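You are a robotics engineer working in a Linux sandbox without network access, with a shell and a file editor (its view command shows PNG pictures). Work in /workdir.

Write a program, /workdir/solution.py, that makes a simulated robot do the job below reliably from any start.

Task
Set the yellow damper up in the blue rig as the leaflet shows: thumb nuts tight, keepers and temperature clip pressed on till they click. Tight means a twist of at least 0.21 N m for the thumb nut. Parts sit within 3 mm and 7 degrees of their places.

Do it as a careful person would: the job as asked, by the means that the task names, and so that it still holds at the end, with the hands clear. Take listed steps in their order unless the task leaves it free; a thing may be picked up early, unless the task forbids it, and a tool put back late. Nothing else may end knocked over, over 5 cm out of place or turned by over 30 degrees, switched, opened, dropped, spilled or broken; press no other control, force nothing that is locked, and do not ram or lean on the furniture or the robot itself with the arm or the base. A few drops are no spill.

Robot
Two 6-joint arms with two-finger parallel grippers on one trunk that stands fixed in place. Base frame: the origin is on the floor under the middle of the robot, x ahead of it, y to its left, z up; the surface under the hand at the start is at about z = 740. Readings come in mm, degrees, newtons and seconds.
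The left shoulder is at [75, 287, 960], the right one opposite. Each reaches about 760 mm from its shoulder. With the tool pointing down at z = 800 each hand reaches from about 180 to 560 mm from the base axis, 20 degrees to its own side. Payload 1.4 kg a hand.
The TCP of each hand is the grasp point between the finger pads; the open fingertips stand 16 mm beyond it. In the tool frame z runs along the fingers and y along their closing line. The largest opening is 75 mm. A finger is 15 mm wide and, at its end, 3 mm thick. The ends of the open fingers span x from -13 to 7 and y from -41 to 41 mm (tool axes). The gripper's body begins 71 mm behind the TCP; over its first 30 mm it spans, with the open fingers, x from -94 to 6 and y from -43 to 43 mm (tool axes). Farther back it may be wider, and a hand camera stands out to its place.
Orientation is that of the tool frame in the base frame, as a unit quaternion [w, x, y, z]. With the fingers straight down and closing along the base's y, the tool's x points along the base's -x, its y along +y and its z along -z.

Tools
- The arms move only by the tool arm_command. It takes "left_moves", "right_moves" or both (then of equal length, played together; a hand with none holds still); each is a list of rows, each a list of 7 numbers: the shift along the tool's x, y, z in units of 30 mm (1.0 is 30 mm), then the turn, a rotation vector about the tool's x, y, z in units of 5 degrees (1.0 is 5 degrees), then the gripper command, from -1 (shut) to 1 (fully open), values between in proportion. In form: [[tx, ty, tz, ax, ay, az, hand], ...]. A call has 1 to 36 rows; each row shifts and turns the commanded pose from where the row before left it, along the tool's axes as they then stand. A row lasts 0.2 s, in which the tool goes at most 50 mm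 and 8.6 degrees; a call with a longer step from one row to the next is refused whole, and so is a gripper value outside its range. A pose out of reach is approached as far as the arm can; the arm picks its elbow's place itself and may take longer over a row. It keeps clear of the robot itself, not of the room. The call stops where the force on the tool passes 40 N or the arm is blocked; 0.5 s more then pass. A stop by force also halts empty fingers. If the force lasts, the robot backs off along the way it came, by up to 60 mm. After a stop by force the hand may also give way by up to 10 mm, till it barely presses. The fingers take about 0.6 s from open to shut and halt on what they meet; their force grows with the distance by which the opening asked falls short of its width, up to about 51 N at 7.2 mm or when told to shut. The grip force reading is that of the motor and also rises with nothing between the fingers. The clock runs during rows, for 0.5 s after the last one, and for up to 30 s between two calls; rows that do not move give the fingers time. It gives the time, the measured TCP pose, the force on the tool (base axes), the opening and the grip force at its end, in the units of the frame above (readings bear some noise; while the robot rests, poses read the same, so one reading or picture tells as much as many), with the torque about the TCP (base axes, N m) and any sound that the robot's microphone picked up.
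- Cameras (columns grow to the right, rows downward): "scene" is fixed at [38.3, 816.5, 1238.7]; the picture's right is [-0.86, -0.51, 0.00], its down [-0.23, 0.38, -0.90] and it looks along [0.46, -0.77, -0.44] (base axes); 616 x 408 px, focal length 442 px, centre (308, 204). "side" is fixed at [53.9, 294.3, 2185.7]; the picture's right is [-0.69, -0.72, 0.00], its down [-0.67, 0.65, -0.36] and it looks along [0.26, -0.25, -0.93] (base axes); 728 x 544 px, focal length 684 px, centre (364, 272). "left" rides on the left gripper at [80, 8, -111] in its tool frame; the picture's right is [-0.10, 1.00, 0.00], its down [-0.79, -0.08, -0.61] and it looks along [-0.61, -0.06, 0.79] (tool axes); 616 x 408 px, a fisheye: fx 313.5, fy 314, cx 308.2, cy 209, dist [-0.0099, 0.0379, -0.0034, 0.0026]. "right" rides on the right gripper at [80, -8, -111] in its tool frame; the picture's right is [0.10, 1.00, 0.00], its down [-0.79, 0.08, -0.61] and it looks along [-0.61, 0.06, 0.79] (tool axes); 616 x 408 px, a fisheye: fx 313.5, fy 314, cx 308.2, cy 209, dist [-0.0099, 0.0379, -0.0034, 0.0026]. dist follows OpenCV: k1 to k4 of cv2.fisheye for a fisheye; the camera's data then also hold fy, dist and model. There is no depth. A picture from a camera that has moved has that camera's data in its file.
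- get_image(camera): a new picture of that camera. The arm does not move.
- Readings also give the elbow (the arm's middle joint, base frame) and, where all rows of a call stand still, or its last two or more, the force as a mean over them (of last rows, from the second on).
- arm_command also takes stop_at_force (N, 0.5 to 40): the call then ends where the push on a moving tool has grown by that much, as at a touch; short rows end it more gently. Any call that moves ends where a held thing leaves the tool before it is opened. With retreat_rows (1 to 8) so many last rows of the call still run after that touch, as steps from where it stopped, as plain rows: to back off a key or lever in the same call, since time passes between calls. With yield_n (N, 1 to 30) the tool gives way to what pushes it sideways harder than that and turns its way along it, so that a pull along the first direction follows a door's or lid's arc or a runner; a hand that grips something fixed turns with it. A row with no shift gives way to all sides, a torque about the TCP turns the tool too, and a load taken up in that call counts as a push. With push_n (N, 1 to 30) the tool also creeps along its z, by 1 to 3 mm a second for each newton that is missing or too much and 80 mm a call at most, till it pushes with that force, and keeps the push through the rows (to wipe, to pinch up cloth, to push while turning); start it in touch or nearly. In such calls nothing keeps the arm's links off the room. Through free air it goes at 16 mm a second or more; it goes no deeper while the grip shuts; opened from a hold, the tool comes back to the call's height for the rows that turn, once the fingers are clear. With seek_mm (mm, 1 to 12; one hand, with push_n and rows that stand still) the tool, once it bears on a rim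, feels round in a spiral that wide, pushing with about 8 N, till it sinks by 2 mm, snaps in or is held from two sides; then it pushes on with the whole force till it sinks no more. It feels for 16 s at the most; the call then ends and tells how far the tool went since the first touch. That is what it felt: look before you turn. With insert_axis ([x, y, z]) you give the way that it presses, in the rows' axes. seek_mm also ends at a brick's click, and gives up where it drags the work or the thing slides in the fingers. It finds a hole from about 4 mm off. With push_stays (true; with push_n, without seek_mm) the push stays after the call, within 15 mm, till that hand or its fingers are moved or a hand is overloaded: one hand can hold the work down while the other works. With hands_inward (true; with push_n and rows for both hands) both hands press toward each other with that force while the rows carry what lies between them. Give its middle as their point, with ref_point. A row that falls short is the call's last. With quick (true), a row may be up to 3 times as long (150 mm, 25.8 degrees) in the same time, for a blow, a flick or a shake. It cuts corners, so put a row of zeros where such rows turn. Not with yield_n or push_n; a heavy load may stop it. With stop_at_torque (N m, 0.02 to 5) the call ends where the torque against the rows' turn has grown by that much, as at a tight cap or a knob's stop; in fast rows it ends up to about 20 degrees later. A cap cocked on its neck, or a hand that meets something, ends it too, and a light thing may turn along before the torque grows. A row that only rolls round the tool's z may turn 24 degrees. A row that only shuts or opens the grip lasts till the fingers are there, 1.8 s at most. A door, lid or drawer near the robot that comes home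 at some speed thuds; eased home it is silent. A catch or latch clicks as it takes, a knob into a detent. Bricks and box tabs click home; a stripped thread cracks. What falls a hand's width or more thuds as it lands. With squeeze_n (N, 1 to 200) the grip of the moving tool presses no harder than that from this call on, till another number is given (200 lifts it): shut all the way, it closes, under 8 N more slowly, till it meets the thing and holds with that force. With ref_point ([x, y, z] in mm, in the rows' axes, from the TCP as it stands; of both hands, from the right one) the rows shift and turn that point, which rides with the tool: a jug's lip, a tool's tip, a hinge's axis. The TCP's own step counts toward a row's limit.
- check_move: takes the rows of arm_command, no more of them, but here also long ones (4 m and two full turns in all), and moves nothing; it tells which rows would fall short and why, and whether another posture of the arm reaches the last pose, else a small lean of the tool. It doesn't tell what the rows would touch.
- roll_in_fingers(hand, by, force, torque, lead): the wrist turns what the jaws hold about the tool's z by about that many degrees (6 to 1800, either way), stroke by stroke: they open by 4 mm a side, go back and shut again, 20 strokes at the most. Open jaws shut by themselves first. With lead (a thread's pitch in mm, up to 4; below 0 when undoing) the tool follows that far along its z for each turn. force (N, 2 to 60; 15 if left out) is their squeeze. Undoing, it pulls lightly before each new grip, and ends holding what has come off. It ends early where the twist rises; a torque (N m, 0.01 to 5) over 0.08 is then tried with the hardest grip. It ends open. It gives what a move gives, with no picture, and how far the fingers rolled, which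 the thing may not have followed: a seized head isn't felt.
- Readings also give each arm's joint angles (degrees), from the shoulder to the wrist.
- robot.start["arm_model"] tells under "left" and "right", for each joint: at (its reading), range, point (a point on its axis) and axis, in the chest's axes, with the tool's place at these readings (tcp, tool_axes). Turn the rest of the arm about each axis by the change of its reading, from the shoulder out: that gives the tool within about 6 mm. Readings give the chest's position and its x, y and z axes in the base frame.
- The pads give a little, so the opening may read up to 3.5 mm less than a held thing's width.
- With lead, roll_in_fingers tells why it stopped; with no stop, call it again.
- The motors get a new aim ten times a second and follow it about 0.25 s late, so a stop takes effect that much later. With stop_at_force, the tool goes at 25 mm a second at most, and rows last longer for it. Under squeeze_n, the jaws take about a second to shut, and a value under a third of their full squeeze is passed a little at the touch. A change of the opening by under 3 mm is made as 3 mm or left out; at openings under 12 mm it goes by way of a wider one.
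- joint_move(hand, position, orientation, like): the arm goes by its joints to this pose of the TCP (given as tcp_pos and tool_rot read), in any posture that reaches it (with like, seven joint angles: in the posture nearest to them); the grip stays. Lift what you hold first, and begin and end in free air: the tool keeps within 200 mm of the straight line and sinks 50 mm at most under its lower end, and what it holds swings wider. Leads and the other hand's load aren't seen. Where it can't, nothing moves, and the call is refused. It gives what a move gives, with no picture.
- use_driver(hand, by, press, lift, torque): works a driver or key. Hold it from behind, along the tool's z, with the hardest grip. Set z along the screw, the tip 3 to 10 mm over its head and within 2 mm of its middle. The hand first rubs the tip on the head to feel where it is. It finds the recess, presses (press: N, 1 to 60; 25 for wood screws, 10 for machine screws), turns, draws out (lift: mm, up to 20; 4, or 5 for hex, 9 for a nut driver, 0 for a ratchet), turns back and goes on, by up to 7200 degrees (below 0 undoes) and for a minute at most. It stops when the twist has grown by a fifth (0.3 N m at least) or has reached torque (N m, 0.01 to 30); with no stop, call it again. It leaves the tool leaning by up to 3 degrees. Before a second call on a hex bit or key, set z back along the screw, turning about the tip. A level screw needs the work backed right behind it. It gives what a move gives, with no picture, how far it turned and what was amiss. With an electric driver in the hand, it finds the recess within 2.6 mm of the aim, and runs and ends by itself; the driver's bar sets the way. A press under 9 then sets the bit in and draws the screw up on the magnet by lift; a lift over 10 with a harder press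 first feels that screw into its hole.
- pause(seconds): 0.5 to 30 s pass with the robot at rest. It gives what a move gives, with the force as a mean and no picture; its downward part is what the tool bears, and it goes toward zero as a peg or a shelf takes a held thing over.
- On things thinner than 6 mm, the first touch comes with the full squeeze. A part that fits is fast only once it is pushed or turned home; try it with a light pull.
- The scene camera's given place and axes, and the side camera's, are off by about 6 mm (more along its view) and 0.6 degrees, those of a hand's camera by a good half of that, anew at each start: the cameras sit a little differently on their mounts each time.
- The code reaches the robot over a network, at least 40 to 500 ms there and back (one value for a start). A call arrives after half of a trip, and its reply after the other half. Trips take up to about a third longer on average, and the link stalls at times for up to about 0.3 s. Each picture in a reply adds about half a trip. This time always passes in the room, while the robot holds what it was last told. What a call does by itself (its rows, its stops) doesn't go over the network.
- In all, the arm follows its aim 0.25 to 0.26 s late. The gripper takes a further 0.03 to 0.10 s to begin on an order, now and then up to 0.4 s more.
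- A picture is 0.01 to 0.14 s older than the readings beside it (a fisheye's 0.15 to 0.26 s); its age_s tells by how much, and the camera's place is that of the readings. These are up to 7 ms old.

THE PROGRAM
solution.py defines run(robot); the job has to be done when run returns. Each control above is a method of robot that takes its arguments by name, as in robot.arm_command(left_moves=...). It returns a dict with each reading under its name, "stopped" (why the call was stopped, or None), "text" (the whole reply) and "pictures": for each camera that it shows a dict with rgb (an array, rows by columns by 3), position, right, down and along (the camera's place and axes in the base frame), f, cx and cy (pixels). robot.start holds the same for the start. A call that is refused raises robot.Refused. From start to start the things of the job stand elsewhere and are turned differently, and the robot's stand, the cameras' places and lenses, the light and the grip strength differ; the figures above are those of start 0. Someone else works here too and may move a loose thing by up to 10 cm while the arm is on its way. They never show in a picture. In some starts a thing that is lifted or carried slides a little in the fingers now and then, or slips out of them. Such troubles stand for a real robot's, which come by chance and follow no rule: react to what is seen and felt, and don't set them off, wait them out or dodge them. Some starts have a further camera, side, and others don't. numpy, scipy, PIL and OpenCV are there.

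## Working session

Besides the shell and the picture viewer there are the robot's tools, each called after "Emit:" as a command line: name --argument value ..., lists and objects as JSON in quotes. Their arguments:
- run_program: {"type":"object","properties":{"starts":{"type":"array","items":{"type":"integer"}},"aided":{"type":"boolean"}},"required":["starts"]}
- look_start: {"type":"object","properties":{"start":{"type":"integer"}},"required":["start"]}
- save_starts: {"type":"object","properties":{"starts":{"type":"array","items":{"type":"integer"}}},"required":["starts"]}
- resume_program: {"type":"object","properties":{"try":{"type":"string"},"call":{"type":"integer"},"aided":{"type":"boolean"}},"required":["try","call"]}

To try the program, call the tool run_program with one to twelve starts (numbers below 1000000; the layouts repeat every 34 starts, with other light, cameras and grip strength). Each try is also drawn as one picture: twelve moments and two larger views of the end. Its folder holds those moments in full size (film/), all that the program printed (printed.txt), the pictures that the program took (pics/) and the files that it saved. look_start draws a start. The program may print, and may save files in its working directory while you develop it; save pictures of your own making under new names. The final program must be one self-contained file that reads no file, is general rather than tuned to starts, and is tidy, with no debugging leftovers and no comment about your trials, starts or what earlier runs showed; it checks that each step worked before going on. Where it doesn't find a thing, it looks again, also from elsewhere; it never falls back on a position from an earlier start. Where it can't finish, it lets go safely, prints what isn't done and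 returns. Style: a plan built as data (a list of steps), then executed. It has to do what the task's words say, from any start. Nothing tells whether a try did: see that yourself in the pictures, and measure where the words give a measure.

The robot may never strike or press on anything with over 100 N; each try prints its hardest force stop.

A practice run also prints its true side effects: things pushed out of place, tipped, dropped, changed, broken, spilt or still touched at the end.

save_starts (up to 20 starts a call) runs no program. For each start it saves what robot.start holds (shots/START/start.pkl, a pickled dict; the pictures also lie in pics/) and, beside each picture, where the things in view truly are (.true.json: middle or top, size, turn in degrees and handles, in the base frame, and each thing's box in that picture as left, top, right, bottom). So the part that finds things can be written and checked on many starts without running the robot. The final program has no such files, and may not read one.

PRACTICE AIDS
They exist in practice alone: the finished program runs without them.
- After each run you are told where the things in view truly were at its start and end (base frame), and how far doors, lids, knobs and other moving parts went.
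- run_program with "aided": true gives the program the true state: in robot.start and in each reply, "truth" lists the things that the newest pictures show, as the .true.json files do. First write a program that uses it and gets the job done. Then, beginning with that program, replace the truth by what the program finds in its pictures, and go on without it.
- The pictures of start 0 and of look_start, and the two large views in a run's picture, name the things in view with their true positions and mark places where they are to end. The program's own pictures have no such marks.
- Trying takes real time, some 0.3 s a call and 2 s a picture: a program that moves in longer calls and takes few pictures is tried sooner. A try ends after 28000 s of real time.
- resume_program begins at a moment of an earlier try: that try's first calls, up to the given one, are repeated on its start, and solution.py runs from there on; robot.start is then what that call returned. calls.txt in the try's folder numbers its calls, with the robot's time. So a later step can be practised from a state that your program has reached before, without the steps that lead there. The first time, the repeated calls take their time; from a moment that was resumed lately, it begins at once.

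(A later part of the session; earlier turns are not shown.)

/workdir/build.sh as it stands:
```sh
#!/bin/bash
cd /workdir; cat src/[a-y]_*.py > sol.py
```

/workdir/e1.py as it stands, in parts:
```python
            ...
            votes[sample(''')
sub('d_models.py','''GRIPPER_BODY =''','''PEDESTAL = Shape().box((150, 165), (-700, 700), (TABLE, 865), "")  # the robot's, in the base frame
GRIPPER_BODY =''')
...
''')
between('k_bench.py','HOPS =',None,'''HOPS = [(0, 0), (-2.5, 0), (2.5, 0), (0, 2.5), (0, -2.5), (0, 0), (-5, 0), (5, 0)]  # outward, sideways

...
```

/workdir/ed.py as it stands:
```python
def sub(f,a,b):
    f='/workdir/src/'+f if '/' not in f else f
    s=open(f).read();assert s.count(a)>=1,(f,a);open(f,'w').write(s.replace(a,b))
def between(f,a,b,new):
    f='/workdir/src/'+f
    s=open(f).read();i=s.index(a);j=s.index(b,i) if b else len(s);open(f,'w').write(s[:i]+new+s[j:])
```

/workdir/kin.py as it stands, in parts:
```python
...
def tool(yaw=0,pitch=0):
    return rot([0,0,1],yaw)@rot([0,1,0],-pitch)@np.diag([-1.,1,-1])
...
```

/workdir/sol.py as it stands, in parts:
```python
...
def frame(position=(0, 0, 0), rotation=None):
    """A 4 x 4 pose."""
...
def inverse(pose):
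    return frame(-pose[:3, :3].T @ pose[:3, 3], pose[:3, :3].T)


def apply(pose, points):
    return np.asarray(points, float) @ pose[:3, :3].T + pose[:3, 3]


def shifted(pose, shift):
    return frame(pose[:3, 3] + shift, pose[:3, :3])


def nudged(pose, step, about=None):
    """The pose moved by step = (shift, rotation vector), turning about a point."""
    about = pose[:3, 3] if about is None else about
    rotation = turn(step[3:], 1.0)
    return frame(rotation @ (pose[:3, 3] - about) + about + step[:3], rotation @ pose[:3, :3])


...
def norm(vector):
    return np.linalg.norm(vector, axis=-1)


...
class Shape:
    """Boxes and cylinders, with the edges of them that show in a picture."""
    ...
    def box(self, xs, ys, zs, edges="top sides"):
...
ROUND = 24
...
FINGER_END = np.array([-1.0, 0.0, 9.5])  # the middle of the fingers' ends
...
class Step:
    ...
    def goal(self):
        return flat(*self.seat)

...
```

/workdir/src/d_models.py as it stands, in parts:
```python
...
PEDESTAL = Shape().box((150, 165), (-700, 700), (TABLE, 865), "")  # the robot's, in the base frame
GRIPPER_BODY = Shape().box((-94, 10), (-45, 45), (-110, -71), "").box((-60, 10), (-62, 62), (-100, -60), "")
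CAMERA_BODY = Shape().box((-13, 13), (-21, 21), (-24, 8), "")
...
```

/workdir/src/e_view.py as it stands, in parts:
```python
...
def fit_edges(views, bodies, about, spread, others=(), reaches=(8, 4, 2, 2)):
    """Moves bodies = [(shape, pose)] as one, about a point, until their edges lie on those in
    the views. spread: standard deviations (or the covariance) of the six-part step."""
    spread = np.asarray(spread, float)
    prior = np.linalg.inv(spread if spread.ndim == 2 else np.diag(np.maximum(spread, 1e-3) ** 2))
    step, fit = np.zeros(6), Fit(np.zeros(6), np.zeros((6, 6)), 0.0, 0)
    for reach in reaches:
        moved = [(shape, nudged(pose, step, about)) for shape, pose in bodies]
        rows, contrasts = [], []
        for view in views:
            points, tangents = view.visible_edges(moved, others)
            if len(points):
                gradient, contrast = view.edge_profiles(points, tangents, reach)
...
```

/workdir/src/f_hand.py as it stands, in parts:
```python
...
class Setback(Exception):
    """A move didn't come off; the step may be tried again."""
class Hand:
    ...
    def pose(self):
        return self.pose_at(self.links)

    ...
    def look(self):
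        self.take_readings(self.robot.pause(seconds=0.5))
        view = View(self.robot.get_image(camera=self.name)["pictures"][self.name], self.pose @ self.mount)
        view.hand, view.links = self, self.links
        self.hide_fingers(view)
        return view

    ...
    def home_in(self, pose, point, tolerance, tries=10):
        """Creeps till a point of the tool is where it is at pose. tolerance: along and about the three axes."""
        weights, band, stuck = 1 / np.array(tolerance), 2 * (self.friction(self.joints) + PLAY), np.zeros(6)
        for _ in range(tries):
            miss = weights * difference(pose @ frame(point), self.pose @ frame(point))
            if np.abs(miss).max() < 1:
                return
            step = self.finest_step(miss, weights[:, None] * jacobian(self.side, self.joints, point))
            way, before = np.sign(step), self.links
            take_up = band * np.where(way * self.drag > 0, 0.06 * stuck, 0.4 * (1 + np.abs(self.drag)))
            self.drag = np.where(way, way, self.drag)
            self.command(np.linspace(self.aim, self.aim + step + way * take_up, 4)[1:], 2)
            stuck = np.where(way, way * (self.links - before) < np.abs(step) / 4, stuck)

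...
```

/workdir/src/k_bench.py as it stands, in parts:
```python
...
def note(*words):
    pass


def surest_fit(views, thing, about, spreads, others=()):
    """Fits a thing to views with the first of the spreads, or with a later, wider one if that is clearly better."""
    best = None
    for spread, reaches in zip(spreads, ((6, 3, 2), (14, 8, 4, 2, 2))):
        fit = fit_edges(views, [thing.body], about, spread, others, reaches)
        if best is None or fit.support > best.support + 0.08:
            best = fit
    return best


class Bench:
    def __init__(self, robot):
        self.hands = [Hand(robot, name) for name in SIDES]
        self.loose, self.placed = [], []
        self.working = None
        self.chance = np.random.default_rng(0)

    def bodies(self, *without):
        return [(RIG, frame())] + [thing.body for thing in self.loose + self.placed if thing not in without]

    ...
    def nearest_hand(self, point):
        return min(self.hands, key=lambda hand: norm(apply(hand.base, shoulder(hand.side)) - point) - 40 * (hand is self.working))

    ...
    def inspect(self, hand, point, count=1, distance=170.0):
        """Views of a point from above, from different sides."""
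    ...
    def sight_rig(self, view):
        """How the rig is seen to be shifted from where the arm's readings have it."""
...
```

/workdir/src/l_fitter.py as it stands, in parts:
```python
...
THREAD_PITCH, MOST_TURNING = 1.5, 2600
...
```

```bash
cd /workdir; cat src/l_fitter.py
```

```text
# ---------------------------------------------------------------- fitting the parts

ATTEMPTS = 6
HOPS = [(0, 0), (-2.5, 0), (2.5, 0), (0, 2.5), (0, -2.5), (0, 0), (-5, 0), (5, 0)]  # outward, sideways
PUSHES = (18, 26, 34, 42, 50, 58)                                                   # N
THREAD_PITCH, MOST_TURNING = 1.5, 2600
TIGHT = 0.42  # N m, twice what the task asks


@dataclass
class Grip:
    hand: Hand
    thing: Thing
    taken: np.ndarray  # the thing's pose in the tool frame when the fingers shut, or since it last slid
    width: float

    def __post_init__(self):
        self.held, self.origin = self.taken, self.thing.pose

    @property
    def pose(self):
        return self.hand.pose @ self.held

    @property
    def holds(self):
        return self.hand.opening == 0 and self.hand.width > max(self.width - 4, 2)

    @property
    def grasps(self):
        return Grasps(self.thing.kind, [inverse(self.held)], [self.width], [0])

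    def tool_for(self, pose):
        return pose @ inverse(self.held)

    def check(self):
        if not self.holds:
            raise Setback("it slipped out of the fingers")
        self.thing.pose = self.pose


def tolerances(kind, sideways, upward):
    """How closely a part has to be brought to a pose, along and about the three axes."""
    extent = np.abs(kind.shape.points).max(0)
    spin = 3 if kind.symmetry == ROUND else np.clip(57 * sideways / extent[:2].max(), 0.25, 1)
    return np.r_[sideways, sideways, upward, np.clip(70 / extent[1::-1], 0.6, 1.5), spin]


class Fitter(Bench):
    def __init__(self, robot):
        super().__init__(robot)
        self.grip = self.doubtful = None
        self.shunned = []

    def carry_out(self, step):
        """Does a step, starting it anew after each setback. Returns whether it is done."""
        self.shunned = []
        for _ in range(ATTEMPTS):
            try:
                self.put_right(step)
                self.fit(step)
                return True
            except Setback as setback:
                print(f"{step.label}: {setback}")
                note("SETBACK", str(setback))
        return False

    def fit(self, step):
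        thing, transfer = self.choose(step)
        while not transfer.final:
            self.set_down(self.take_hold(thing, transfer), transfer.target)
            thing, transfer = self.choose(step)
        on_pins = step.carries(thing)
        grip = self.take_hold(thing, transfer)
        goal = shifted(grip.pose, (step.seat[2] - grip.pose[2, 3]) * Z)
        if not on_pins or step.finish == "screw" and not self.catches_thread(grip, transfer.stroke):
            goal = self.thread_on(grip, step, transfer)
        {"rest": self.lower, "click": self.press_home, "screw": self.screw_down}[step.finish](grip, step, goal, transfer)
        self.let_go(grip)
        self.confirm(thing, step, self.goal_on_bases(step, transfer.target), grip.hand)

    def choose(self, step):
        """The part for a step, the leftmost first as the steps go from left to right, and how to move it."""
        if not any(thing.kind is step.kind for thing in self.loose):
            self.search(TOP)
        things = [thing for thing in self.loose if thing.kind is step.kind]
        for thing in sorted(things, key=lambda thing: (not step.carries(thing), -thing.pose[1, 3])):
            transfer = plan_transfer(self.hands, thing, step, self.terrain(thing), self.shunned)
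            if transfer:
                note("==", step.label, transfer.hand.name, transfer.cost, transfer.width, transfer.final, transfer.stroke, "pitch",
                     -np.degrees(np.arcsin((thing.pose @ transfer.grasp)[2, 0])), "at", apply(transfer.grasp, FINGER_END), thing.pose[:3, 3])
                return thing, transfer
        raise Setback("no hand can take it" if things else "it is nowhere to be seen")

    def put_right(self, step):
        """After a setback: frees the hand, and finds the part again."""
        grip, hand = self.grip, self.working
        if grip and grip.holds and not step.carries(Thing(step.kind, grip.pose)):
            hand.relax()
            self.put_aside(grip)
        elif grip:
            self.let_go(grip)
        if self.doubtful:
            self.find_again(self.doubtful, step)
            self.doubtful = None

    def find_again(self, thing, step):
        place = thing.pose[:3, 3]
        if thing in self.loose:
            self.loose.remove(thing)
        if step.carries(thing):
            views = self.inspect_on_rig(self.nearest_hand(place), thing, 2)
            heights = np.arange(step.seat[2], step.entry + 3, 3)
            tries = [Thing(thing.kind, shifted(thing.pose, (z - place[2]) * Z)) for z in heights]
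            fits = [fit_edges(views, [one.body], one.pose[:3, 3], (1, 1, 2, 1, 1, 1), self.bodies(), (4, 2, 2)) for one in tries]
            best = np.argmax([fit.support for fit in fits])
            note("on pins?", [round(fit.support, 2) for fit in fits])
            if fits[best].support > 0.4:
                self.loose.append(Thing(thing.kind, nudged(tries[best].pose, fits[best].step)))
                return
        self.search(place[:2, None] + (-150, 150))
        if thing.kind in self.missing():
            self.search(TOP)

    def take_hold(self, thing, transfer):
        hand, kind = transfer.hand, thing.kind
        hand.opening = min(transfer.width + 2 * GAP, FULL_OPENING)
        self.travel(hand, shifted(thing.pose @ transfer.grasp, 30 * Z))
        view, self.doubtful = hand.look(), thing
        spin = 0 if kind.symmetry == ROUND else 60 / kind.shape.reach
        spreads = [(0.8, 0.8, 0.6, 0, 0, spin), (5, 5, 0.6, 0, 0, 4 * spin)]
        fit = surest_fit([view], thing, thing.pose[:3, 3], spreads, self.bodies(thing))
        seen = nudged(thing.pose, fit.step)
        note("pick look", view, [(kind.shape, seen)], fit)
        if fit.support < 0.35 or thing.apart(seen) > 6:
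            raise Setback("it isn't where it was")
        tool = seen @ transfer.grasp
        self.shunned.append((hand, tool))
        self.grip = grip = Grip(hand, thing, inverse(transfer.grasp), transfer.width)
        for lift, tolerance in ((14, (1.2, 1.2, 4, 2, 2, 1.5)), (0, (1.2, 1.2, 1.3, 1.5, 1.5, 1.5))):
            hand.slide(shifted(tool, lift * Z), hold=1)
            hand.home_in(shifted(tool, lift * Z), FINGER_END, tolerance)
        hand.set_grip(0, 1)
        note("shut", hand.width, transfer.width, difference(hand.pose @ frame(FINGER_END), tool @ frame(FINGER_END)))
        if abs(hand.width + 1 - transfer.width) > 3.5:
            hand.set_grip(min(transfer.width + 2 * GAP, FULL_OPENING), 2)
            raise Setback("the fingers didn't shut on it as they should")
        pinch = inverse(hand.pose) @ tool @ frame(FINGER_END)
        squared = np.r_[-pinch[1, 3] * Y, np.degrees(np.cross(pinch[:3, 1], Y))]
        grip.held = grip.taken = nudged(inverse(hand.pose) @ seen, squared, pinch[:3, 3])
        grip.width = hand.width
        return grip

    def carry(self, grip, pose):
        """Lifts the held thing and takes it to a pose."""
        grip.hand.slide(shifted(grip.hand.pose, 30 * Z), 6)
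        grip.check()
        self.travel(grip.hand, grip.tool_for(pose), grip)

    def set_down(self, grip, pose):
        self.carry(grip, shifted(pose, 20 * Z))
        self.sight_held(grip.hand.look(), grip)
        self.dip_onto(grip, pose, 3, 1.0)
        self.let_go(grip)
        grip.thing.pose, self.doubtful = frame((*grip.thing.pose[:2, 3], pose[2, 3]), pose[:3, :3]), None

    def put_aside(self, grip):
        """Sets the held thing down on the table wherever that is easiest."""
        terrain, grasps = self.terrain(grip.thing), grip.grasps
        places = [grip.origin, *resting_places(grip.thing.kind, terrain, [grip.origin[:3, 3]])]
        costs = np.array([grasp_costs(grip.hand, grasps, place, terrain)[:, 0] for place in places])
        place, turned = np.unravel_index(costs.argmin(), costs.shape)
        self.set_down(grip, places[place] @ grasps.poses[turned, 0] @ grip.held)

    def let_go(self, grip):
        hand = grip.hand
        hand.relax()
        grip.thing.pose, self.grip = grip.pose, None
        hand.set_grip(min(grip.width + 2 * GAP + 1, FULL_OPENING), 2)
        hand.slide(shifted(hand.pose, 30 * Z), 6)

    def sight_held(self, view, grip):
        """Finds how the thing sits in the fingers. Returns whether it has slid."""
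        grip.check()
        tool, thing = grip.hand.pose, Thing(grip.thing.kind, grip.hand.pose @ grip.taken)
        about, axes = apply(tool, FINGER_END), np.kron(np.eye(2), tool[:3, :3])
        spreads = [axes * np.square(spread) @ axes.T for spread in ((0.8, 0.5, 0.8, 0.5, 1.5, 0.5), (4, 0.5, 4, 1, 8, 1))]
        fit = surest_fit([view], thing, about, spreads)
        grip.held = inverse(tool) @ nudged(thing.pose, fit.step, about)
        note("held", view, [(thing.kind.shape, grip.pose)], fit)
        slid = norm(fit.step[:3]) > 3 or norm(fit.step[3:]) > 5
        if slid:
            grip.taken = grip.held
        return slid

    def sight_base(self, view, rig, base):
        """Finds how far a placed part has shifted within its play."""
        others = [(shape, rig @ pose) for shape, pose in self.bodies(base)[1:]]
        pose = rig @ base.pose
        fit = fit_edges([view], [(base.kind.shape, pose)], pose[:3, 3], (1, 0.5, 0, 0, 0, 1), others, (4, 2, 2))
        if fit.support > 0.3:
            base.pose = inverse(rig) @ nudged(pose, fit.step)
        note("base", view, [(base.kind.shape, rig @ base.pose)], fit)

    def goal_on_bases(self, step, target):
        """The target, moved along with the parts that carry it."""
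        bases = [thing for thing in self.placed if thing.kind in step.bases]
        if not bases:
            return target
        seats = np.array([next(other.seat for other in STEPS if other.kind is base.kind) for base in bases])
        shifts = (np.array([base.pose[:3, 3] for base in bases]) - seats) * (1, 1, 0)
        spin = np.degrees(np.polyfit(seats[:, 1], -shifts[:, 0], 1)[0]) if len(bases) > 1 else 0
        return nudged(target, np.r_[shifts.mean(0), 0, 0, spin])

    def sight_goal(self, grip, step, target):
        """From one picture: where the held thing has to go, as the arm's readings have it."""
        view = grip.hand.look()
        if self.sight_held(view, grip):
            grasps = Grasps(step.kind, [inverse(step.goal) @ grip.tool_for(target)], [grip.width], [0])
            if np.isinf(goal_costs(grip.hand, grasps, step, self.terrain(grip.thing))[0][0, 0]):
                raise Setback("it has slid too far in the fingers")
        rig = self.sight_rig(view)
        for base in self.placed:
            if base.kind in step.bases:
                self.sight_base(view, rig, base)
        return rig @ self.goal_on_bases(step, target)

    def hover(self, grip, pose, sideways, upward):
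        tool = grip.tool_for(pose)
        grip.hand.slide(tool, hold=1)
        grip.hand.home_in(tool, grip.held[:3, 3], tolerances(grip.thing.kind, sideways, upward))

    def dip_onto(self, grip, pose, depth, sideways=0.45):
        """From just above, lowers the held thing through a pose. Returns how far below it it got."""
        hand, point = grip.hand, grip.held[:3, 3]
        line = hand.dip_line(point)[0]
        self.hover(grip, shifted(pose, -3.5 * line), 1.0, 2)
        hand.home_in(grip.tool_for(shifted(pose, (pose[2, 3] - max(grip.pose[2, 3], pose[2, 3] + 1.5)) * line)), point,
                     tolerances(grip.thing.kind, sideways, 1.5))
        before = difference(grip.pose, pose)
        sunk = pose[2, 3] - hand.dip(point, pose[2, 3] - depth)
        note("dip", before[:3] + before[2] * line, before[2:], "->", difference(grip.pose, pose)[:3], hand.force)
        return sunk

    def thread_on(self, grip, step, transfer):
        """Starts a held thing on its pins. Returns its goal, as the arm's readings have it."""
        hand, target, lift = grip.hand, transfer.target, step.entry - step.seat[2]
        self.carry(grip, shifted(target, (lift + 12) * Z))
        self.hover(grip, shifted(self.sight_goal(grip, step, target), (lift + 6) * Z), 1.5, 3)
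        for hop in HOPS:
            goal = self.sight_goal(grip, step, target)
            goal = shifted(goal, turn(Z, heading(hand.side, apply(inverse(hand.base), goal[:3, 3]))) @ (*hop, 0))
            sunk = self.dip_onto(grip, shifted(goal, lift * Z), 8)
            if self.catches_thread(grip, transfer.stroke) if step.finish == "screw" else sunk > 4:
                return goal
            hand.slide(grip.tool_for(shifted(goal, (lift + 7) * Z)))
        raise Setback("it wouldn't go on")

    def lower(self, grip, step, goal, transfer):
        """Slides a thing down its pins."""
        if step.kind is DAMPER:  # its eyes are much wider than the pins
            self.hover(grip, shifted(goal, 6 * Z), 1, 2)
            self.dip_onto(grip, self.sight_goal(grip, step, transfer.target), 3)
        else:
            grip.hand.slide(grip.tool_for(shifted(goal, (step.drop - 2) * Z)), 4, 2, touching=True)
        note("down", difference(grip.pose, goal), grip.hand.force)

    def press_home(self, grip, step, goal, transfer):
        """Presses a thing on, harder each time, till it clicks."""
        hand = grip.hand
        hand.heard = ""
        if grip.pose[2, 3] > goal[2, 3] + 4:
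            hand.slide(grip.tool_for(goal), 3, 2, touching=True)
        joints = hand.joints
        note("down", difference(grip.pose, goal), grip.hand.force)
        for force in PUSHES:
            hand.push(joints, force, grip.held[:3, 3])
            note("push", force, hand.heard, difference(grip.pose, goal), hand.force)
            if "snap" in hand.heard or "click" in hand.heard:
                return
            grip.check()
        raise Setback("it didn't click")

    def catches_thread(self, grip, stroke):
        """Gives a nut a first turn on its pin, and tries it with a light pull."""
        hand, centre = grip.hand, grip.pose[:3, 3]
        lead = 3 * leads_to_press(hand.side, hand.joints + hand.offsets, grip.held[:3, 3])
        hand.wheel(hand.pose, centre, 0, -min(stroke, 45), touching=True, lead=lead, may_stop=True, stop_at_torque=TIGHT)
        low = grip.pose[2, 3]
        hand.slide(shifted(hand.pose, 10 * Z), hold=2, touching=True)
        note("pulled", grip.pose[2, 3] - low, grip.pose[:3, 3] - centre)
        return grip.pose[2, 3] - low < 3.5

    def screw_down(self, grip, step, goal, transfer):
        """Turns a nut that has caught its thread, stroke by stroke, till two strokes running stop at the twist."""
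        hand, stroke, turned, stops = grip.hand, transfer.stroke, 0, 0
        first = min(grip.pose[2, 3], step.entry - 1) - step.seat[2]
        while turned < MOST_TURNING:
            left = max(first - THREAD_PITCH * turned / 360, 0)
            nut = shifted(goal, left * Z)
            tool, centre = grip.tool_for(nut), nut[:3, 3]
            hand.relax()
            hand.set_grip(grip.width + 2 * GAP, 1)
            hand.wheel(tool, centre, wrap(yaw_of(grip.pose) - yaw_of(nut)), 0, hold=2)
            hand.set_grip(0, 1)
            grip.check()
            stopped = hand.wheel(tool, centre, 0, -stroke, 7.5 if left > 1 else 2.5 if stops else 4, touching=True,
                                 may_stop=True, stop_at_torque=TIGHT)
            angle = abs(wrap(yaw_of(nut) - yaw_of(grip.pose)))
            turned += angle
            stops = stops + 1 if stopped and "torque" in stopped else 0
            note("stroke", angle, stopped, turned, hand.torque, grip.pose[:3, 3] - centre, hand.heard)
            if stops > 1 and angle < 30:
                return
        raise Setback("it doesn't get tight")

    def inspect_on_rig(self, hand, thing, count):
        """Views of a thing on the rig, with their poses set right by the rig; of a long thing, of both ends."""
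        reach = thing.kind.shape.reach
        ends = [(0, reach - 20, 20), (0, 20 - reach, 20)] if reach > 100 else [(0, 0, 10)]
        views = [view for end in ends for view in self.inspect(hand, apply(thing.pose, end), count // len(ends))]
        for view in views:
            view.pose = inverse(self.sight_rig(view)) @ view.pose
        return views

    def confirm(self, thing, step, goal, hand):
        """Checks by sight that a thing sits in its place."""
        thing.pose = goal
        view = hand.look()
        view.pose = inverse(self.sight_rig(view)) @ view.pose
        play = (1.5, 1.5, 3, 0.5, 0.5, 1.5) if thing.kind.symmetry < ROUND else (0.7, 0.7, 3, 0.5, 0.5, 0)
        for views in ([view], None)[thing.kind.shape.reach > 100:]:
            views = views or self.inspect_on_rig(hand, thing, 2)
            fit = fit_edges(views, [thing.body], goal[:3, 3], play, self.bodies(thing))
            for view in views:
                note("after", view, [(thing.kind.shape, nudged(goal, fit.step))], fit)
            if fit.support > 0.35 and norm(fit.step[:2]) < 3 and abs(fit.step[2]) < 2.5:
                thing.pose, self.doubtful = nudged(goal, fit.step * (1, 1, 0, 0, 0, 1)), None
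                self.loose.remove(thing)
                self.placed.append(thing)
                return
        raise Setback("it doesn't sit in its place")

    def stand_down(self, step):
        """Lets go of anything still held, and takes the hands clear."""
        self.doubtful = None
        for _ in range(3):
            with contextlib.suppress(Setback):
                self.put_right(step)
                self.park()
                return
```

View /workdir/start0/pics/000_scene.png

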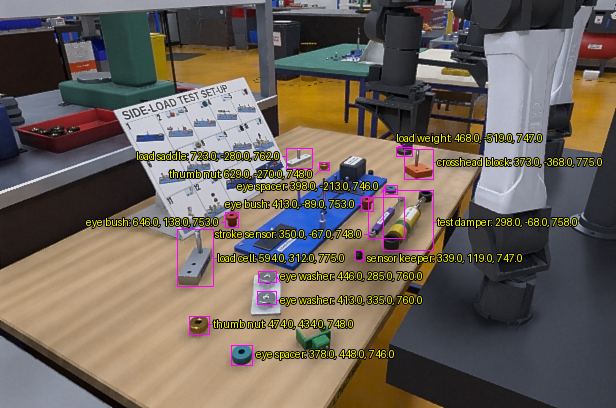

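```bash
cd /workdir; ls; ls runs/036_start0 runs/036_start0/o; tail -60 runs/036_start0/log.txt; cat sh.py mv.py ed.py off.py
```

```text
__pycache__
ba.py
ba2.py
build.sh
c1.py
c1x.py
c2.py
c3.py
c4.py
c5.py
col.py
cr.py
crop.py
cu.py
d1.py
d2.py
d3.py
d4.py
dev.py
dv.py
e1.py
ed.py
ex.py
f1.py
g1.py
g2.py
g3.py
g4.py
g5.py
g6.py
g7.py
h1.py
hc.py
hr.py
id1.py
id2.py
k0.py
k1.py
kin.py
kp.py
l1.py
lib_cam.py
lp.py
m1.py
m2.py
mv.py
o1.py
off.py
opt_look.py
p1.py
p2.py
p3.py
p4.py
p5.py
p6.py
pics
pl.py
plot.py
r1.py
r2.py
r3.py
runs
s1.py
s2.py
s3.py
sh.py
shots
sol.py
solution.py
src
src_bak1
start0
t0.py
t1.py
t2.py
t3.py
t4.py
t5.py
v
vw.py
runs/036_start0:
calls.log
calls.txt
film
film.png
log.txt
moves.pkl
o
pics
printed.txt
solution.py
views.pkl

runs/036_start0/o:
0986.jpg
0994.jpg
1005.jpg
1039.jpg
1075.jpg
1084.jpg
1094.jpg
1102.jpg
1108.jpg
1119.jpg
1128.jpg
1131.jpg
1149.jpg
[982 1741] == temperature clip on the green band left 41.61 45.40 False 0.00 pitch -0.00 at [ 0.  2. 24.] [-197.26  377.8     9.7 ]
[986 1753] pick look step [ 0.98  0.19  0.13 -0.   -0.   -0.33] sup 0.59 n 303
[989 1758] shut 44.80 45.40 [ 0.08  1.6  -0.8   0.16  0.08 -0.24]
[994 1768] held step [ 0.21  0.22 -0.28  0.6  -0.03  0.19] sup 0.66 n 216
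[997 1774] dip [ 0.06 -0.74  0.  ] [ 4.19  0.15 -0.17 -0.17] -> [ 0.35 -0.41  0.07] [-2.6 -0.3 10.3]
[1000 1778] == temperature clip on the green band left 24.92 24.00 True 0.00 pitch -45.00 at [ 0.  4. 44.] [-196.92  402.39    9.7 ]
[1005 1793] pick look step [ 0.01 -1.44  0.03 -0.    0.   -0.6 ] sup 0.58 n 267
[1015 1810] SETBACK stopped in row 5 (left hand): the force on the tool passed its limit at 42 N (the readings are from after the stop); the commanded pose is now the measured one
[1035 1835] missing []
[1035 1835] == temperature clip on the green band left 28.95 24.00 True 0.00 pitch -45.00 at [ 0.  4. 44.] [-197.31  401.71    9.7 ]
[1039 1845] pick look step [ 0.25 -0.89  0.06  0.    0.    0.42] sup 0.55 n 276
[1051 1865] SETBACK stopped in row 3 (left hand): the force on the tool passed its limit at 41 N (the readings are from after the stop); the commanded pose is now the measured one
[1071 1889] missing []
[1071 1889] == temperature clip on the green band left 31.44 45.40 False 0.00 pitch 45.00 at [ 0.  2. 24.] [-197.37  401.37    9.7 ]
[1075 1903] pick look step [ 0.43 -0.02 -0.26  0.    0.    0.01] sup 0.61 n 275
[1078 1909] shut 44.80 45.40 [ 0.04 -0.03 -0.36  0.29  0.07 -0.13]
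[1084 1923] held step [-0.48 -0.07 -0.14 -0.75  0.59 -0.06] sup 0.45 n 194
[1087 1928] dip [-0.22 -0.45  0.  ] [ 1.66 -0.24  0.5   0.12] -> [ 1.15 -1.08 -0.04] [-1.   2.2  3.8]
[1090 1933] == temperature clip on the green band left 6.52 18.00 True 0.00 pitch 22.50 at [ 0.  0. 38.] [-158.82   78.96    0.  ]
[1094 1941] pick look step [ 1.68  2.14 -0.1  -0.    0.    0.84] sup 0.42 n 293
[1097 1946] shut 19.50 18.00 [-0.78  0.5  -0.32 -0.16 -0.04  0.01]
[1102 1954] held step [-4.34  0.22  1.9   0.2   5.83 -0.65] sup 0.55 n 169
[1102 1954] SETBACK it has slid too far in the fingers
[1108 1964] held step [-0.05  0.03  0.08  0.2   0.22  0.03] sup 0.65 n 168
[1112 1971] dip [ 0.23 -0.08  0.  ] [ 3.59 -0.09 -0.15 -0.01] -> [ 1.57 -1.12  2.92] [-1.9  3.2 10.8]
[1115 1976] == temperature clip on the green band left 9.47 24.00 True 0.00 pitch 30.00 at [ 0.  0. 44.] [-157.24   77.83    0.  ]
[1119 1984] pick look step [ 2.47 -3.93  0.33 -0.    0.    0.32] sup 0.67 n 304
[1123 1990] shut 23.00 24.00 [-0.54  0.   -0.02  0.35 -0.09 -0.57]
[1128 2001] held step [-0.32  0.1   0.09  0.67  0.12  0.28] sup 0.67 n 243
[1128 2001] rig step [ 0.2  -0.18 -0.05 -0.05 -0.1   0.01] sup 0.74 n 233
[1128 2001] base step [-0.74 -0.26  0.    0.   -0.   -0.66] sup 0.77 n 144
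[1131 2004] held step [-0.29  0.08  0.06  0.65  0.22  0.13] sup 0.68 n 242
[1131 2004] rig step [ 0.45 -0.27  0.09 -0.11 -0.13 -0.01] sup 0.75 n 224
[1131 2004] base step [-0.16 -0.11  0.    0.   -0.   -0.03] sup 0.78 n 113
[1141 2020] dip [ 0.51 -0.04  0.  ] [ 3.66 -0.35 -0.18  0.16] -> [-0.97  1.13 -9.85] [-3.6  0.5  0.1]
[1142 2022] down [ 0.43  0.61  1.76 -0.11  0.15  0.03] [ 5.3 -2.2  0.3]
[1143 2025] push 18  [-0.04  0.84  0.68 -0.08  0.16 -0.05] [-1.3  1.3  3. ]
[1144 2028] push 26 snap [ 0.37  0.77  0.69 -0.09  0.02 -0.23] [-2.1 -0.3  0. ]
[1149 2034] rig step [ 0.71 -0.18  0.19 -0.17 -0.18  0.08] sup 0.71 n 217
# sh.py run n1,n2,... [cols] [scale] : sheet of overlays
import sys,cv2,numpy as np,glob
d=glob.glob('runs/'+sys.argv[1])[0];ns=sys.argv[2].split(',');cols=int(sys.argv[3]) if sys.argv[3:] else 2;k=float(sys.argv[4]) if sys.argv[4:] else .6
ims=[]
for n in ns:
    im=cv2.imread('%s/o/%04d.jpg'%(d,int(n)))
    if sys.argv[5:]:
        x0,y0,x1,y1=map(int,sys.argv[5].split(','));im=im[y0:y1,x0:x1]
    im=cv2.resize(im,None,fx=k,fy=k,interpolation=cv2.INTER_AREA);cv2.putText(im,n,(5,18),0,.6,(0,255,255),2);ims.append(im)
while len(ims)%cols: ims.append(ims[0]*0)
cv2.imwrite('v/a.png',np.vstack([np.hstack(ims[i:i+cols]) for i in range(0,len(ims),cols)]))
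import sys,pickle,glob,numpy as np
np.set_printoptions(suppress=True,precision=2,linewidth=220,floatmode='fixed',sign=' ')
def moves(d):
    f=open(glob.glob('runs/'+d)[0]+'/moves.pkl','rb');R=[]
    try:
        while 1: R.append(pickle.load(f))
    except EOFError: pass
    return R
if __name__=='__main__':
    a,b=map(int,sys.argv[2:4])
    for r in moves(sys.argv[1]):
        if a<=r['n']<=b: print(r['n'],len(r['aims']),'daim',r['aims'][-1]-r['a0'],'dq',r['q1']-r['q0'],'lead',r['aims'][-1]-r['q1'])
def sub(f,a,b):
    f='/workdir/src/'+f if '/' not in f else f
    s=open(f).read();assert s.count(a)>=1,(f,a);open(f,'w').write(s.replace(a,b))
def between(f,a,b,new):
    f='/workdir/src/'+f
    s=open(f).read();i=s.index(a);j=s.index(b,i) if b else len(s);open(f,'w').write(s[:i]+new+s[j:])
from sol import *
import pickle,time,glob,json,sys
np.set_printoptions(suppress=True,precision=2,linewidth=200)
import sol
sol.note=lambda *a: print(*a[:3])
class Fake:
    def __init__(s,start): s.start=start
    def get_image(s,camera): return {'pictures':{camera:s.next}}
def load(d):
    st,out=pickle.load(open(d+'/survey.pkl','rb'))
    rb=Fake(st);hands={n:Hand(rb,n) for n in SIDES};views=[]
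    for o in out:
        if len(views)%13==0: hands[o[0]].links=backward(SIDES[o[0]],lookout(SIDES[o[0]],*PARKING))
        rb.next=o[4];views.append(hands[o[0]].look())
    return st,list(hands.values()),views,out
def truth(s):
    T={}
    for f in glob.glob(f'shots/{s%34}/pics/*.true.json'):
        for t in json.load(open(f))['things']: T[(t['name'],tuple(t['centre']))]=t
    return list(T.values())
def draw(v,bodies,k=2,col=(0,255,0),others=(),im=None):
    if im is None: im=cv2.resize(v.rgb[...,::-1].copy(),None,fx=k,fy=k,interpolation=cv2.INTER_CUBIC)
    P,_=v.visible_edges(bodies,others)
    for u in v.project(P): cv2.circle(im,tuple(((u+.5)*k*16-8).astype(int)),10,col,-1,cv2.LINE_AA,4)
    return im
def grid(ims,cols,out='v/a.png'):
    ims=list(ims)
    while len(ims)%cols: ims.append(ims[0]*0)
    cv2.imwrite(out,np.vstack([np.hstack(ims[i:i+cols]) for i in range(0,len(ims),cols)]))
KIND={'load cell':'load cell','crosshead block':'crosshead','test damper':'damper','eye spacer':'spacer','eye bush':'bush','eye washer':'washer','load weight':'weight','stroke sensor':'sensor','load saddle':'saddle','thumb nut':'nut','sensor keeper':'keeper'}
ORIGIN={'load cell':(0,-31,0),'crosshead':(0,12.5,0)}
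def loadcal(d):
    import os
    st,hands,views,out=load(d);f=d+'/cal2.pkl'
    if not os.path.exists(f):
        calibrate(hands,views);pickle.dump([(h.base,h.offsets,h.sag,h.mount) for h in hands],open(f,'wb'))
    for h,c in zip(hands,pickle.load(open(f,'rb'))): h.base,h.offsets,h.sag,h.mount=c
    for v in views: v.pose=v.hand.pose_at(v.links)@v.hand.mount;v.hand.hide_fingers(v)
    return hands,views
def true_poses(s,origin):
    out=[]
    for t in truth(s):
        k=KIND[t['name']];c=t['centre']
        out.append((k,flat(c[0]-origin[0],c[1]-origin[1],t['foot_top_z'][0]-740,t['yaw']+90)@frame(ORIGIN.get(k,(0,0,0)))))
    return out
def origin_of(s,hands,views):
    import os
    O=pickle.load(open('v/origins.pkl','rb')) if os.path.exists('v/origins.pkl') else {}
    if s%34 in O: return O[s%34]
    o=-np.mean([h.base[:2,3] for h in hands],0)
    o=-np.mean([apply(h.base,shoulder(h.side))[:2]-shoulder(h.side)[:2] for h in hands],0)
    S=Shape(1.5).cylinder((0,0),25,(0,14),'top foot sides').circle((0,0,14),5)
    S2=Shape(1.5).cylinder((0,0),15,(0,12),'top foot sides').circle((0,0,12),5)
    for it in range(2):
        e=[]
        for k,p in true_poses(s,o):
            if k in('weight','spacer'):
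                vs=sorted([v for v in views if v.sees(p[None,:3,3])[0]],key=lambda v:norm(v.pose[:3,3]-p[:3,3]))[:4]
                f=fit_edges(vs,[(S if k=='weight' else S2,p)],p[:3,3],(8,8,0,0,0,0),reaches=(14,8,4,2));e.append(f.step[:2])
        o=o-np.median(e,0)
    print('origin',s,o,'scatter',np.array(e).ravel())
    O[s%34]=o;pickle.dump(O,open('v/origins.pkl','wb'));return o
def best_views(views,P,n=4):
    return sorted([v for v in views if v.sees(P).mean()>.8],key=lambda v:norm(v.pose[:3,3]-P.mean(0)))[:n]
```

```bash
cd /workdir; cat > e.py <<'E'
from ed import *
sub('d_models.py','GRIPPER_BODY = Shape().box((-94, 10), (-45, 45), (-110, -71), "")','GRIPPER_BODY = Shape().box((-96, 10), (-45, 45), (-110, -56), "")')
sub('f_hand.py','''        for _ in range(tries):
            miss = weights''','''        start = self.aim - self.joints
        for _ in range(tries):
            if np.any(np.abs(self.aim - self.joints - start) > band + 2.5):
                raise Setback("something is in the hand's way")
            miss = weights''')
between('k_bench.py','def surest_fit','class Bench','''def surest_fit(views, thing, about, near, wide, others=()):
    """Fits a thing to views within the near spread, unless a fit from farther off is clearly better.
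    The spreads are covariances of the six-part step."""
    best = fit_edges(views, [thing.body], about, near, others, (6, 3, 2))
    variances, axes = np.linalg.eigh(wide[:3, :3])
    tries = [(np.zeros(3), wide, (14, 8, 4, 2, 2))]
    tries += [(way * np.sqrt(variances[axis]) * axes[:, axis], 4 * near, (6, 3, 2)) for axis in (1, 2) for way in (-0.9, 0.9)]
    bar = best.support + 0.08
    for shift, spread, reaches in tries:
        fit = fit_edges(views, [(thing.kind.shape, shifted(thing.pose, shift))], about + shift, spread, others, reaches)
        fit.step[:3] += shift
        if fit.support > bar:
            best, bar = fit, fit.support
    return best


''')
sub('l_fitter.py','''        spreads = [(0.8, 0.8, 0.6, 0, 0, spin), (5, 5, 0.6, 0, 0, 4 * spin)]
        fit = surest_fit([view], thing, thing.pose[:3, 3], spreads, self.bodies(thing))''','''        near, wide = covariance((0.8, 0.8, 0.6, 0, 0, spin)), covariance((5, 5, 0.6, 0, 0, 4 * spin))
        fit = surest_fit([view], thing, thing.pose[:3, 3], near, wide, self.bodies(thing))''')
sub('l_fitter.py','''        about, axes = apply(tool, FINGER_END), np.kron(np.eye(2), tool[:3, :3])
        spreads = [axes * np.square(spread) @ axes.T for spread in ((0.8, 0.5, 0.8, 0.5, 1.5, 0.5), (4, 0.5, 4, 1, 8, 1))]
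        fit = surest_fit([view], thing, about, spreads)''','''        about = apply(tool, FINGER_END)
        near, wide = covariance((0.8, 0.5, 0.8, 0.5, 1.5, 0.5), tool), covariance((4, 0.5, 4, 1, 8, 1), tool)
        fit = surest_fit([view], thing, about, near, wide)''')
sub('e_view.py','''@dataclass
class Fit:''','''def covariance(deviations, pose=frame()):
    """The covariance of a six-part step, from its standard deviations along and about a pose's axes."""
    axes = np.kron(np.eye(2), pose[:3, :3])
    return axes * np.maximum(deviations, 1e-3) ** 2 @ axes.T


@dataclass
class Fit:''')
sub('e_view.py','''    spread = np.asarray(spread, float)
    prior = np.linalg.inv(spread if spread.ndim == 2 else np.diag(np.maximum(spread, 1e-3) ** 2))''','''    prior = np.linalg.inv(spread if np.ndim(spread) == 2 else covariance(spread))''')
between('l_fitter.py','    def inspect_on_rig','    def stand_down','''    def set_right(self, view):
        """Corrects a view's pose by the rig that it shows."""
        view.pose = inverse(self.sight_rig(view)) @ view.pose
        return view

    def inspect_on_rig(self, hand, thing):
        """Two views of a thing on the rig: from two sides, or of the two ends of a long one."""
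        reach = thing.kind.shape.reach
        ends = [(0, reach - 20, 20), (0, 20 - reach, 20)] if reach > LONG else [(0, 0, 10)]
        return [self.set_right(view) for end in ends for view in self.inspect(hand, apply(thing.pose, end), 2 // len(ends))]

    def confirm(self, thing, step, goal, hand):
        """Checks by sight that a thing sits in its place."""
        thing.pose = goal
        play = (1.5, 1.5, 3, 0.5, 0.5, 1.5) if thing.kind.symmetry < ROUND else (0.7, 0.7, 3, 0.5, 0.5, 0)
        for from_afar in (thing.kind.shape.reach > LONG, True):
            views = self.inspect_on_rig(hand, thing) if from_afar else [self.set_right(hand.look())]
            fit = fit_edges(views, [thing.body], goal[:3, 3], play, self.bodies(thing))
            for view in views:
                note("after", view, [(thing.kind.shape, nudged(goal, fit.step))], fit)
            if fit.support > 0.35 and norm(fit.step[:2]) < 3 and abs(fit.step[2]) < 2.5:
                thing.pose, self.doubtful = nudged(goal, fit.step * (1, 1, 0, 0, 0, 1)), None
                self.loose.remove(thing)
                self.placed.append(thing)
                return
        raise Setback("it doesn't sit in its place")

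''')
sub('l_fitter.py','self.inspect_on_rig(self.nearest_hand(place), thing, 2)','self.inspect_on_rig(self.nearest_hand(place), thing)')
sub('l_fitter.py','''THREAD_PITCH,''','''LONG = 100                                                                          # mm from a part's middle
THREAD_PITCH,''')
E
python e.py && ./build.sh && python -c "import dev" && cat solution.py
```

```text
import sys; sys.path.insert(0,'/workdir')
from dev import *
def run(robot):
    b=restore(robot,'/workdir/runs/035_start0/c14.pkl')
    go(b)
```

Emit:
resume_program --try "035_start0" --call 982 --aided true

```text
start 0: the program ran to its end; ended at 2116 s after 215 calls; force stops 0; side effects: none; picture: runs/037_start0/film.png
truly, at the start (base frame, mm): load cell middle [594.0, 312.0, 775.0], turned -65.0 degrees; crosshead block middle [373.0, -368.0, 775.0], turned 142.0 degrees; test damper middle [298.0, -68.0, 758.0], turned -89.0 degrees; eye spacer middle [378.0, 448.0, 746.0], turned 140.0 degrees; eye bush middle [646.0, 138.0, 753.0], turned 30.0 degrees; eye washer middle [413.0, 335.0, 760.0], turned -57.0 degrees; load weight middle [560.0, -331.0, 747.0], turned 106.0 degrees; eye spacer middle [398.0, -213.0, 746.0], turned -94.0 degrees; eye bush middle [413.0, -89.0, 753.0], turned -24.0 degrees; eye washer middle [446.0, 285.0, 760.0], turned -57.0 degrees; load weight middle [468.0, -519.0, 747.0], turned 161.0 degrees; stroke sensor middle [350.0, -67.0, 748.0], turned -88.0 degrees; load saddle middle [723.0, -280.0, 762.0], turned 171.0 degrees; thumb nut middle [474.0, 434.0, 748.0], turned 126.0 degrees; sensor keeper middle [339.0, 119.0, 747.0], turned -66.0 degrees; thumb nut middle [629.0, -270.0, 748.0], turned 53.0 degrees
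truly, at the end (base frame, mm): load cell middle [514.0, 156.0, 795.0], turned -92.0 degrees; crosshead block middle [514.0, -138.0, 795.0], turned -90.0 degrees; test damper middle [513.0, 0.0, 802.0], turned -90.0 degrees; eye spacer middle [513.0, 125.0, 786.0], turned 80.0 degrees; eye bush middle [513.0, 125.0, 806.0], turned -2.0 degrees; eye washer middle [513.0, 125.0, 821.0], turned -176.0 degrees; load weight middle [515.0, 6.0, 839.0], turned 106.0 degrees; eye spacer middle [514.0, -125.0, 786.0], turned -92.0 degrees; eye bush middle [514.0, -125.0, 806.0], turned -33.0 degrees; eye washer middle [514.0, -126.0, 821.0], turned -155.0 degrees; load weight middle [515.0, 5.0, 853.0], turned -139.0 degrees; stroke sensor middle [449.0, -30.0, 778.0], turned -90.0 degrees; load saddle middle [515.0, 5.0, 842.0], turned -90.0 degrees; thumb nut middle [513.0, 125.0, 831.0], turned -163.0 degrees; sensor keeper middle [449.0, 70.0, 790.0], turned -21.0 degrees; thumb nut middle [514.0, -125.0, 831.0], turned 148.0 degrees
temperature clip on the green band: it has slid too far in the fingers
```

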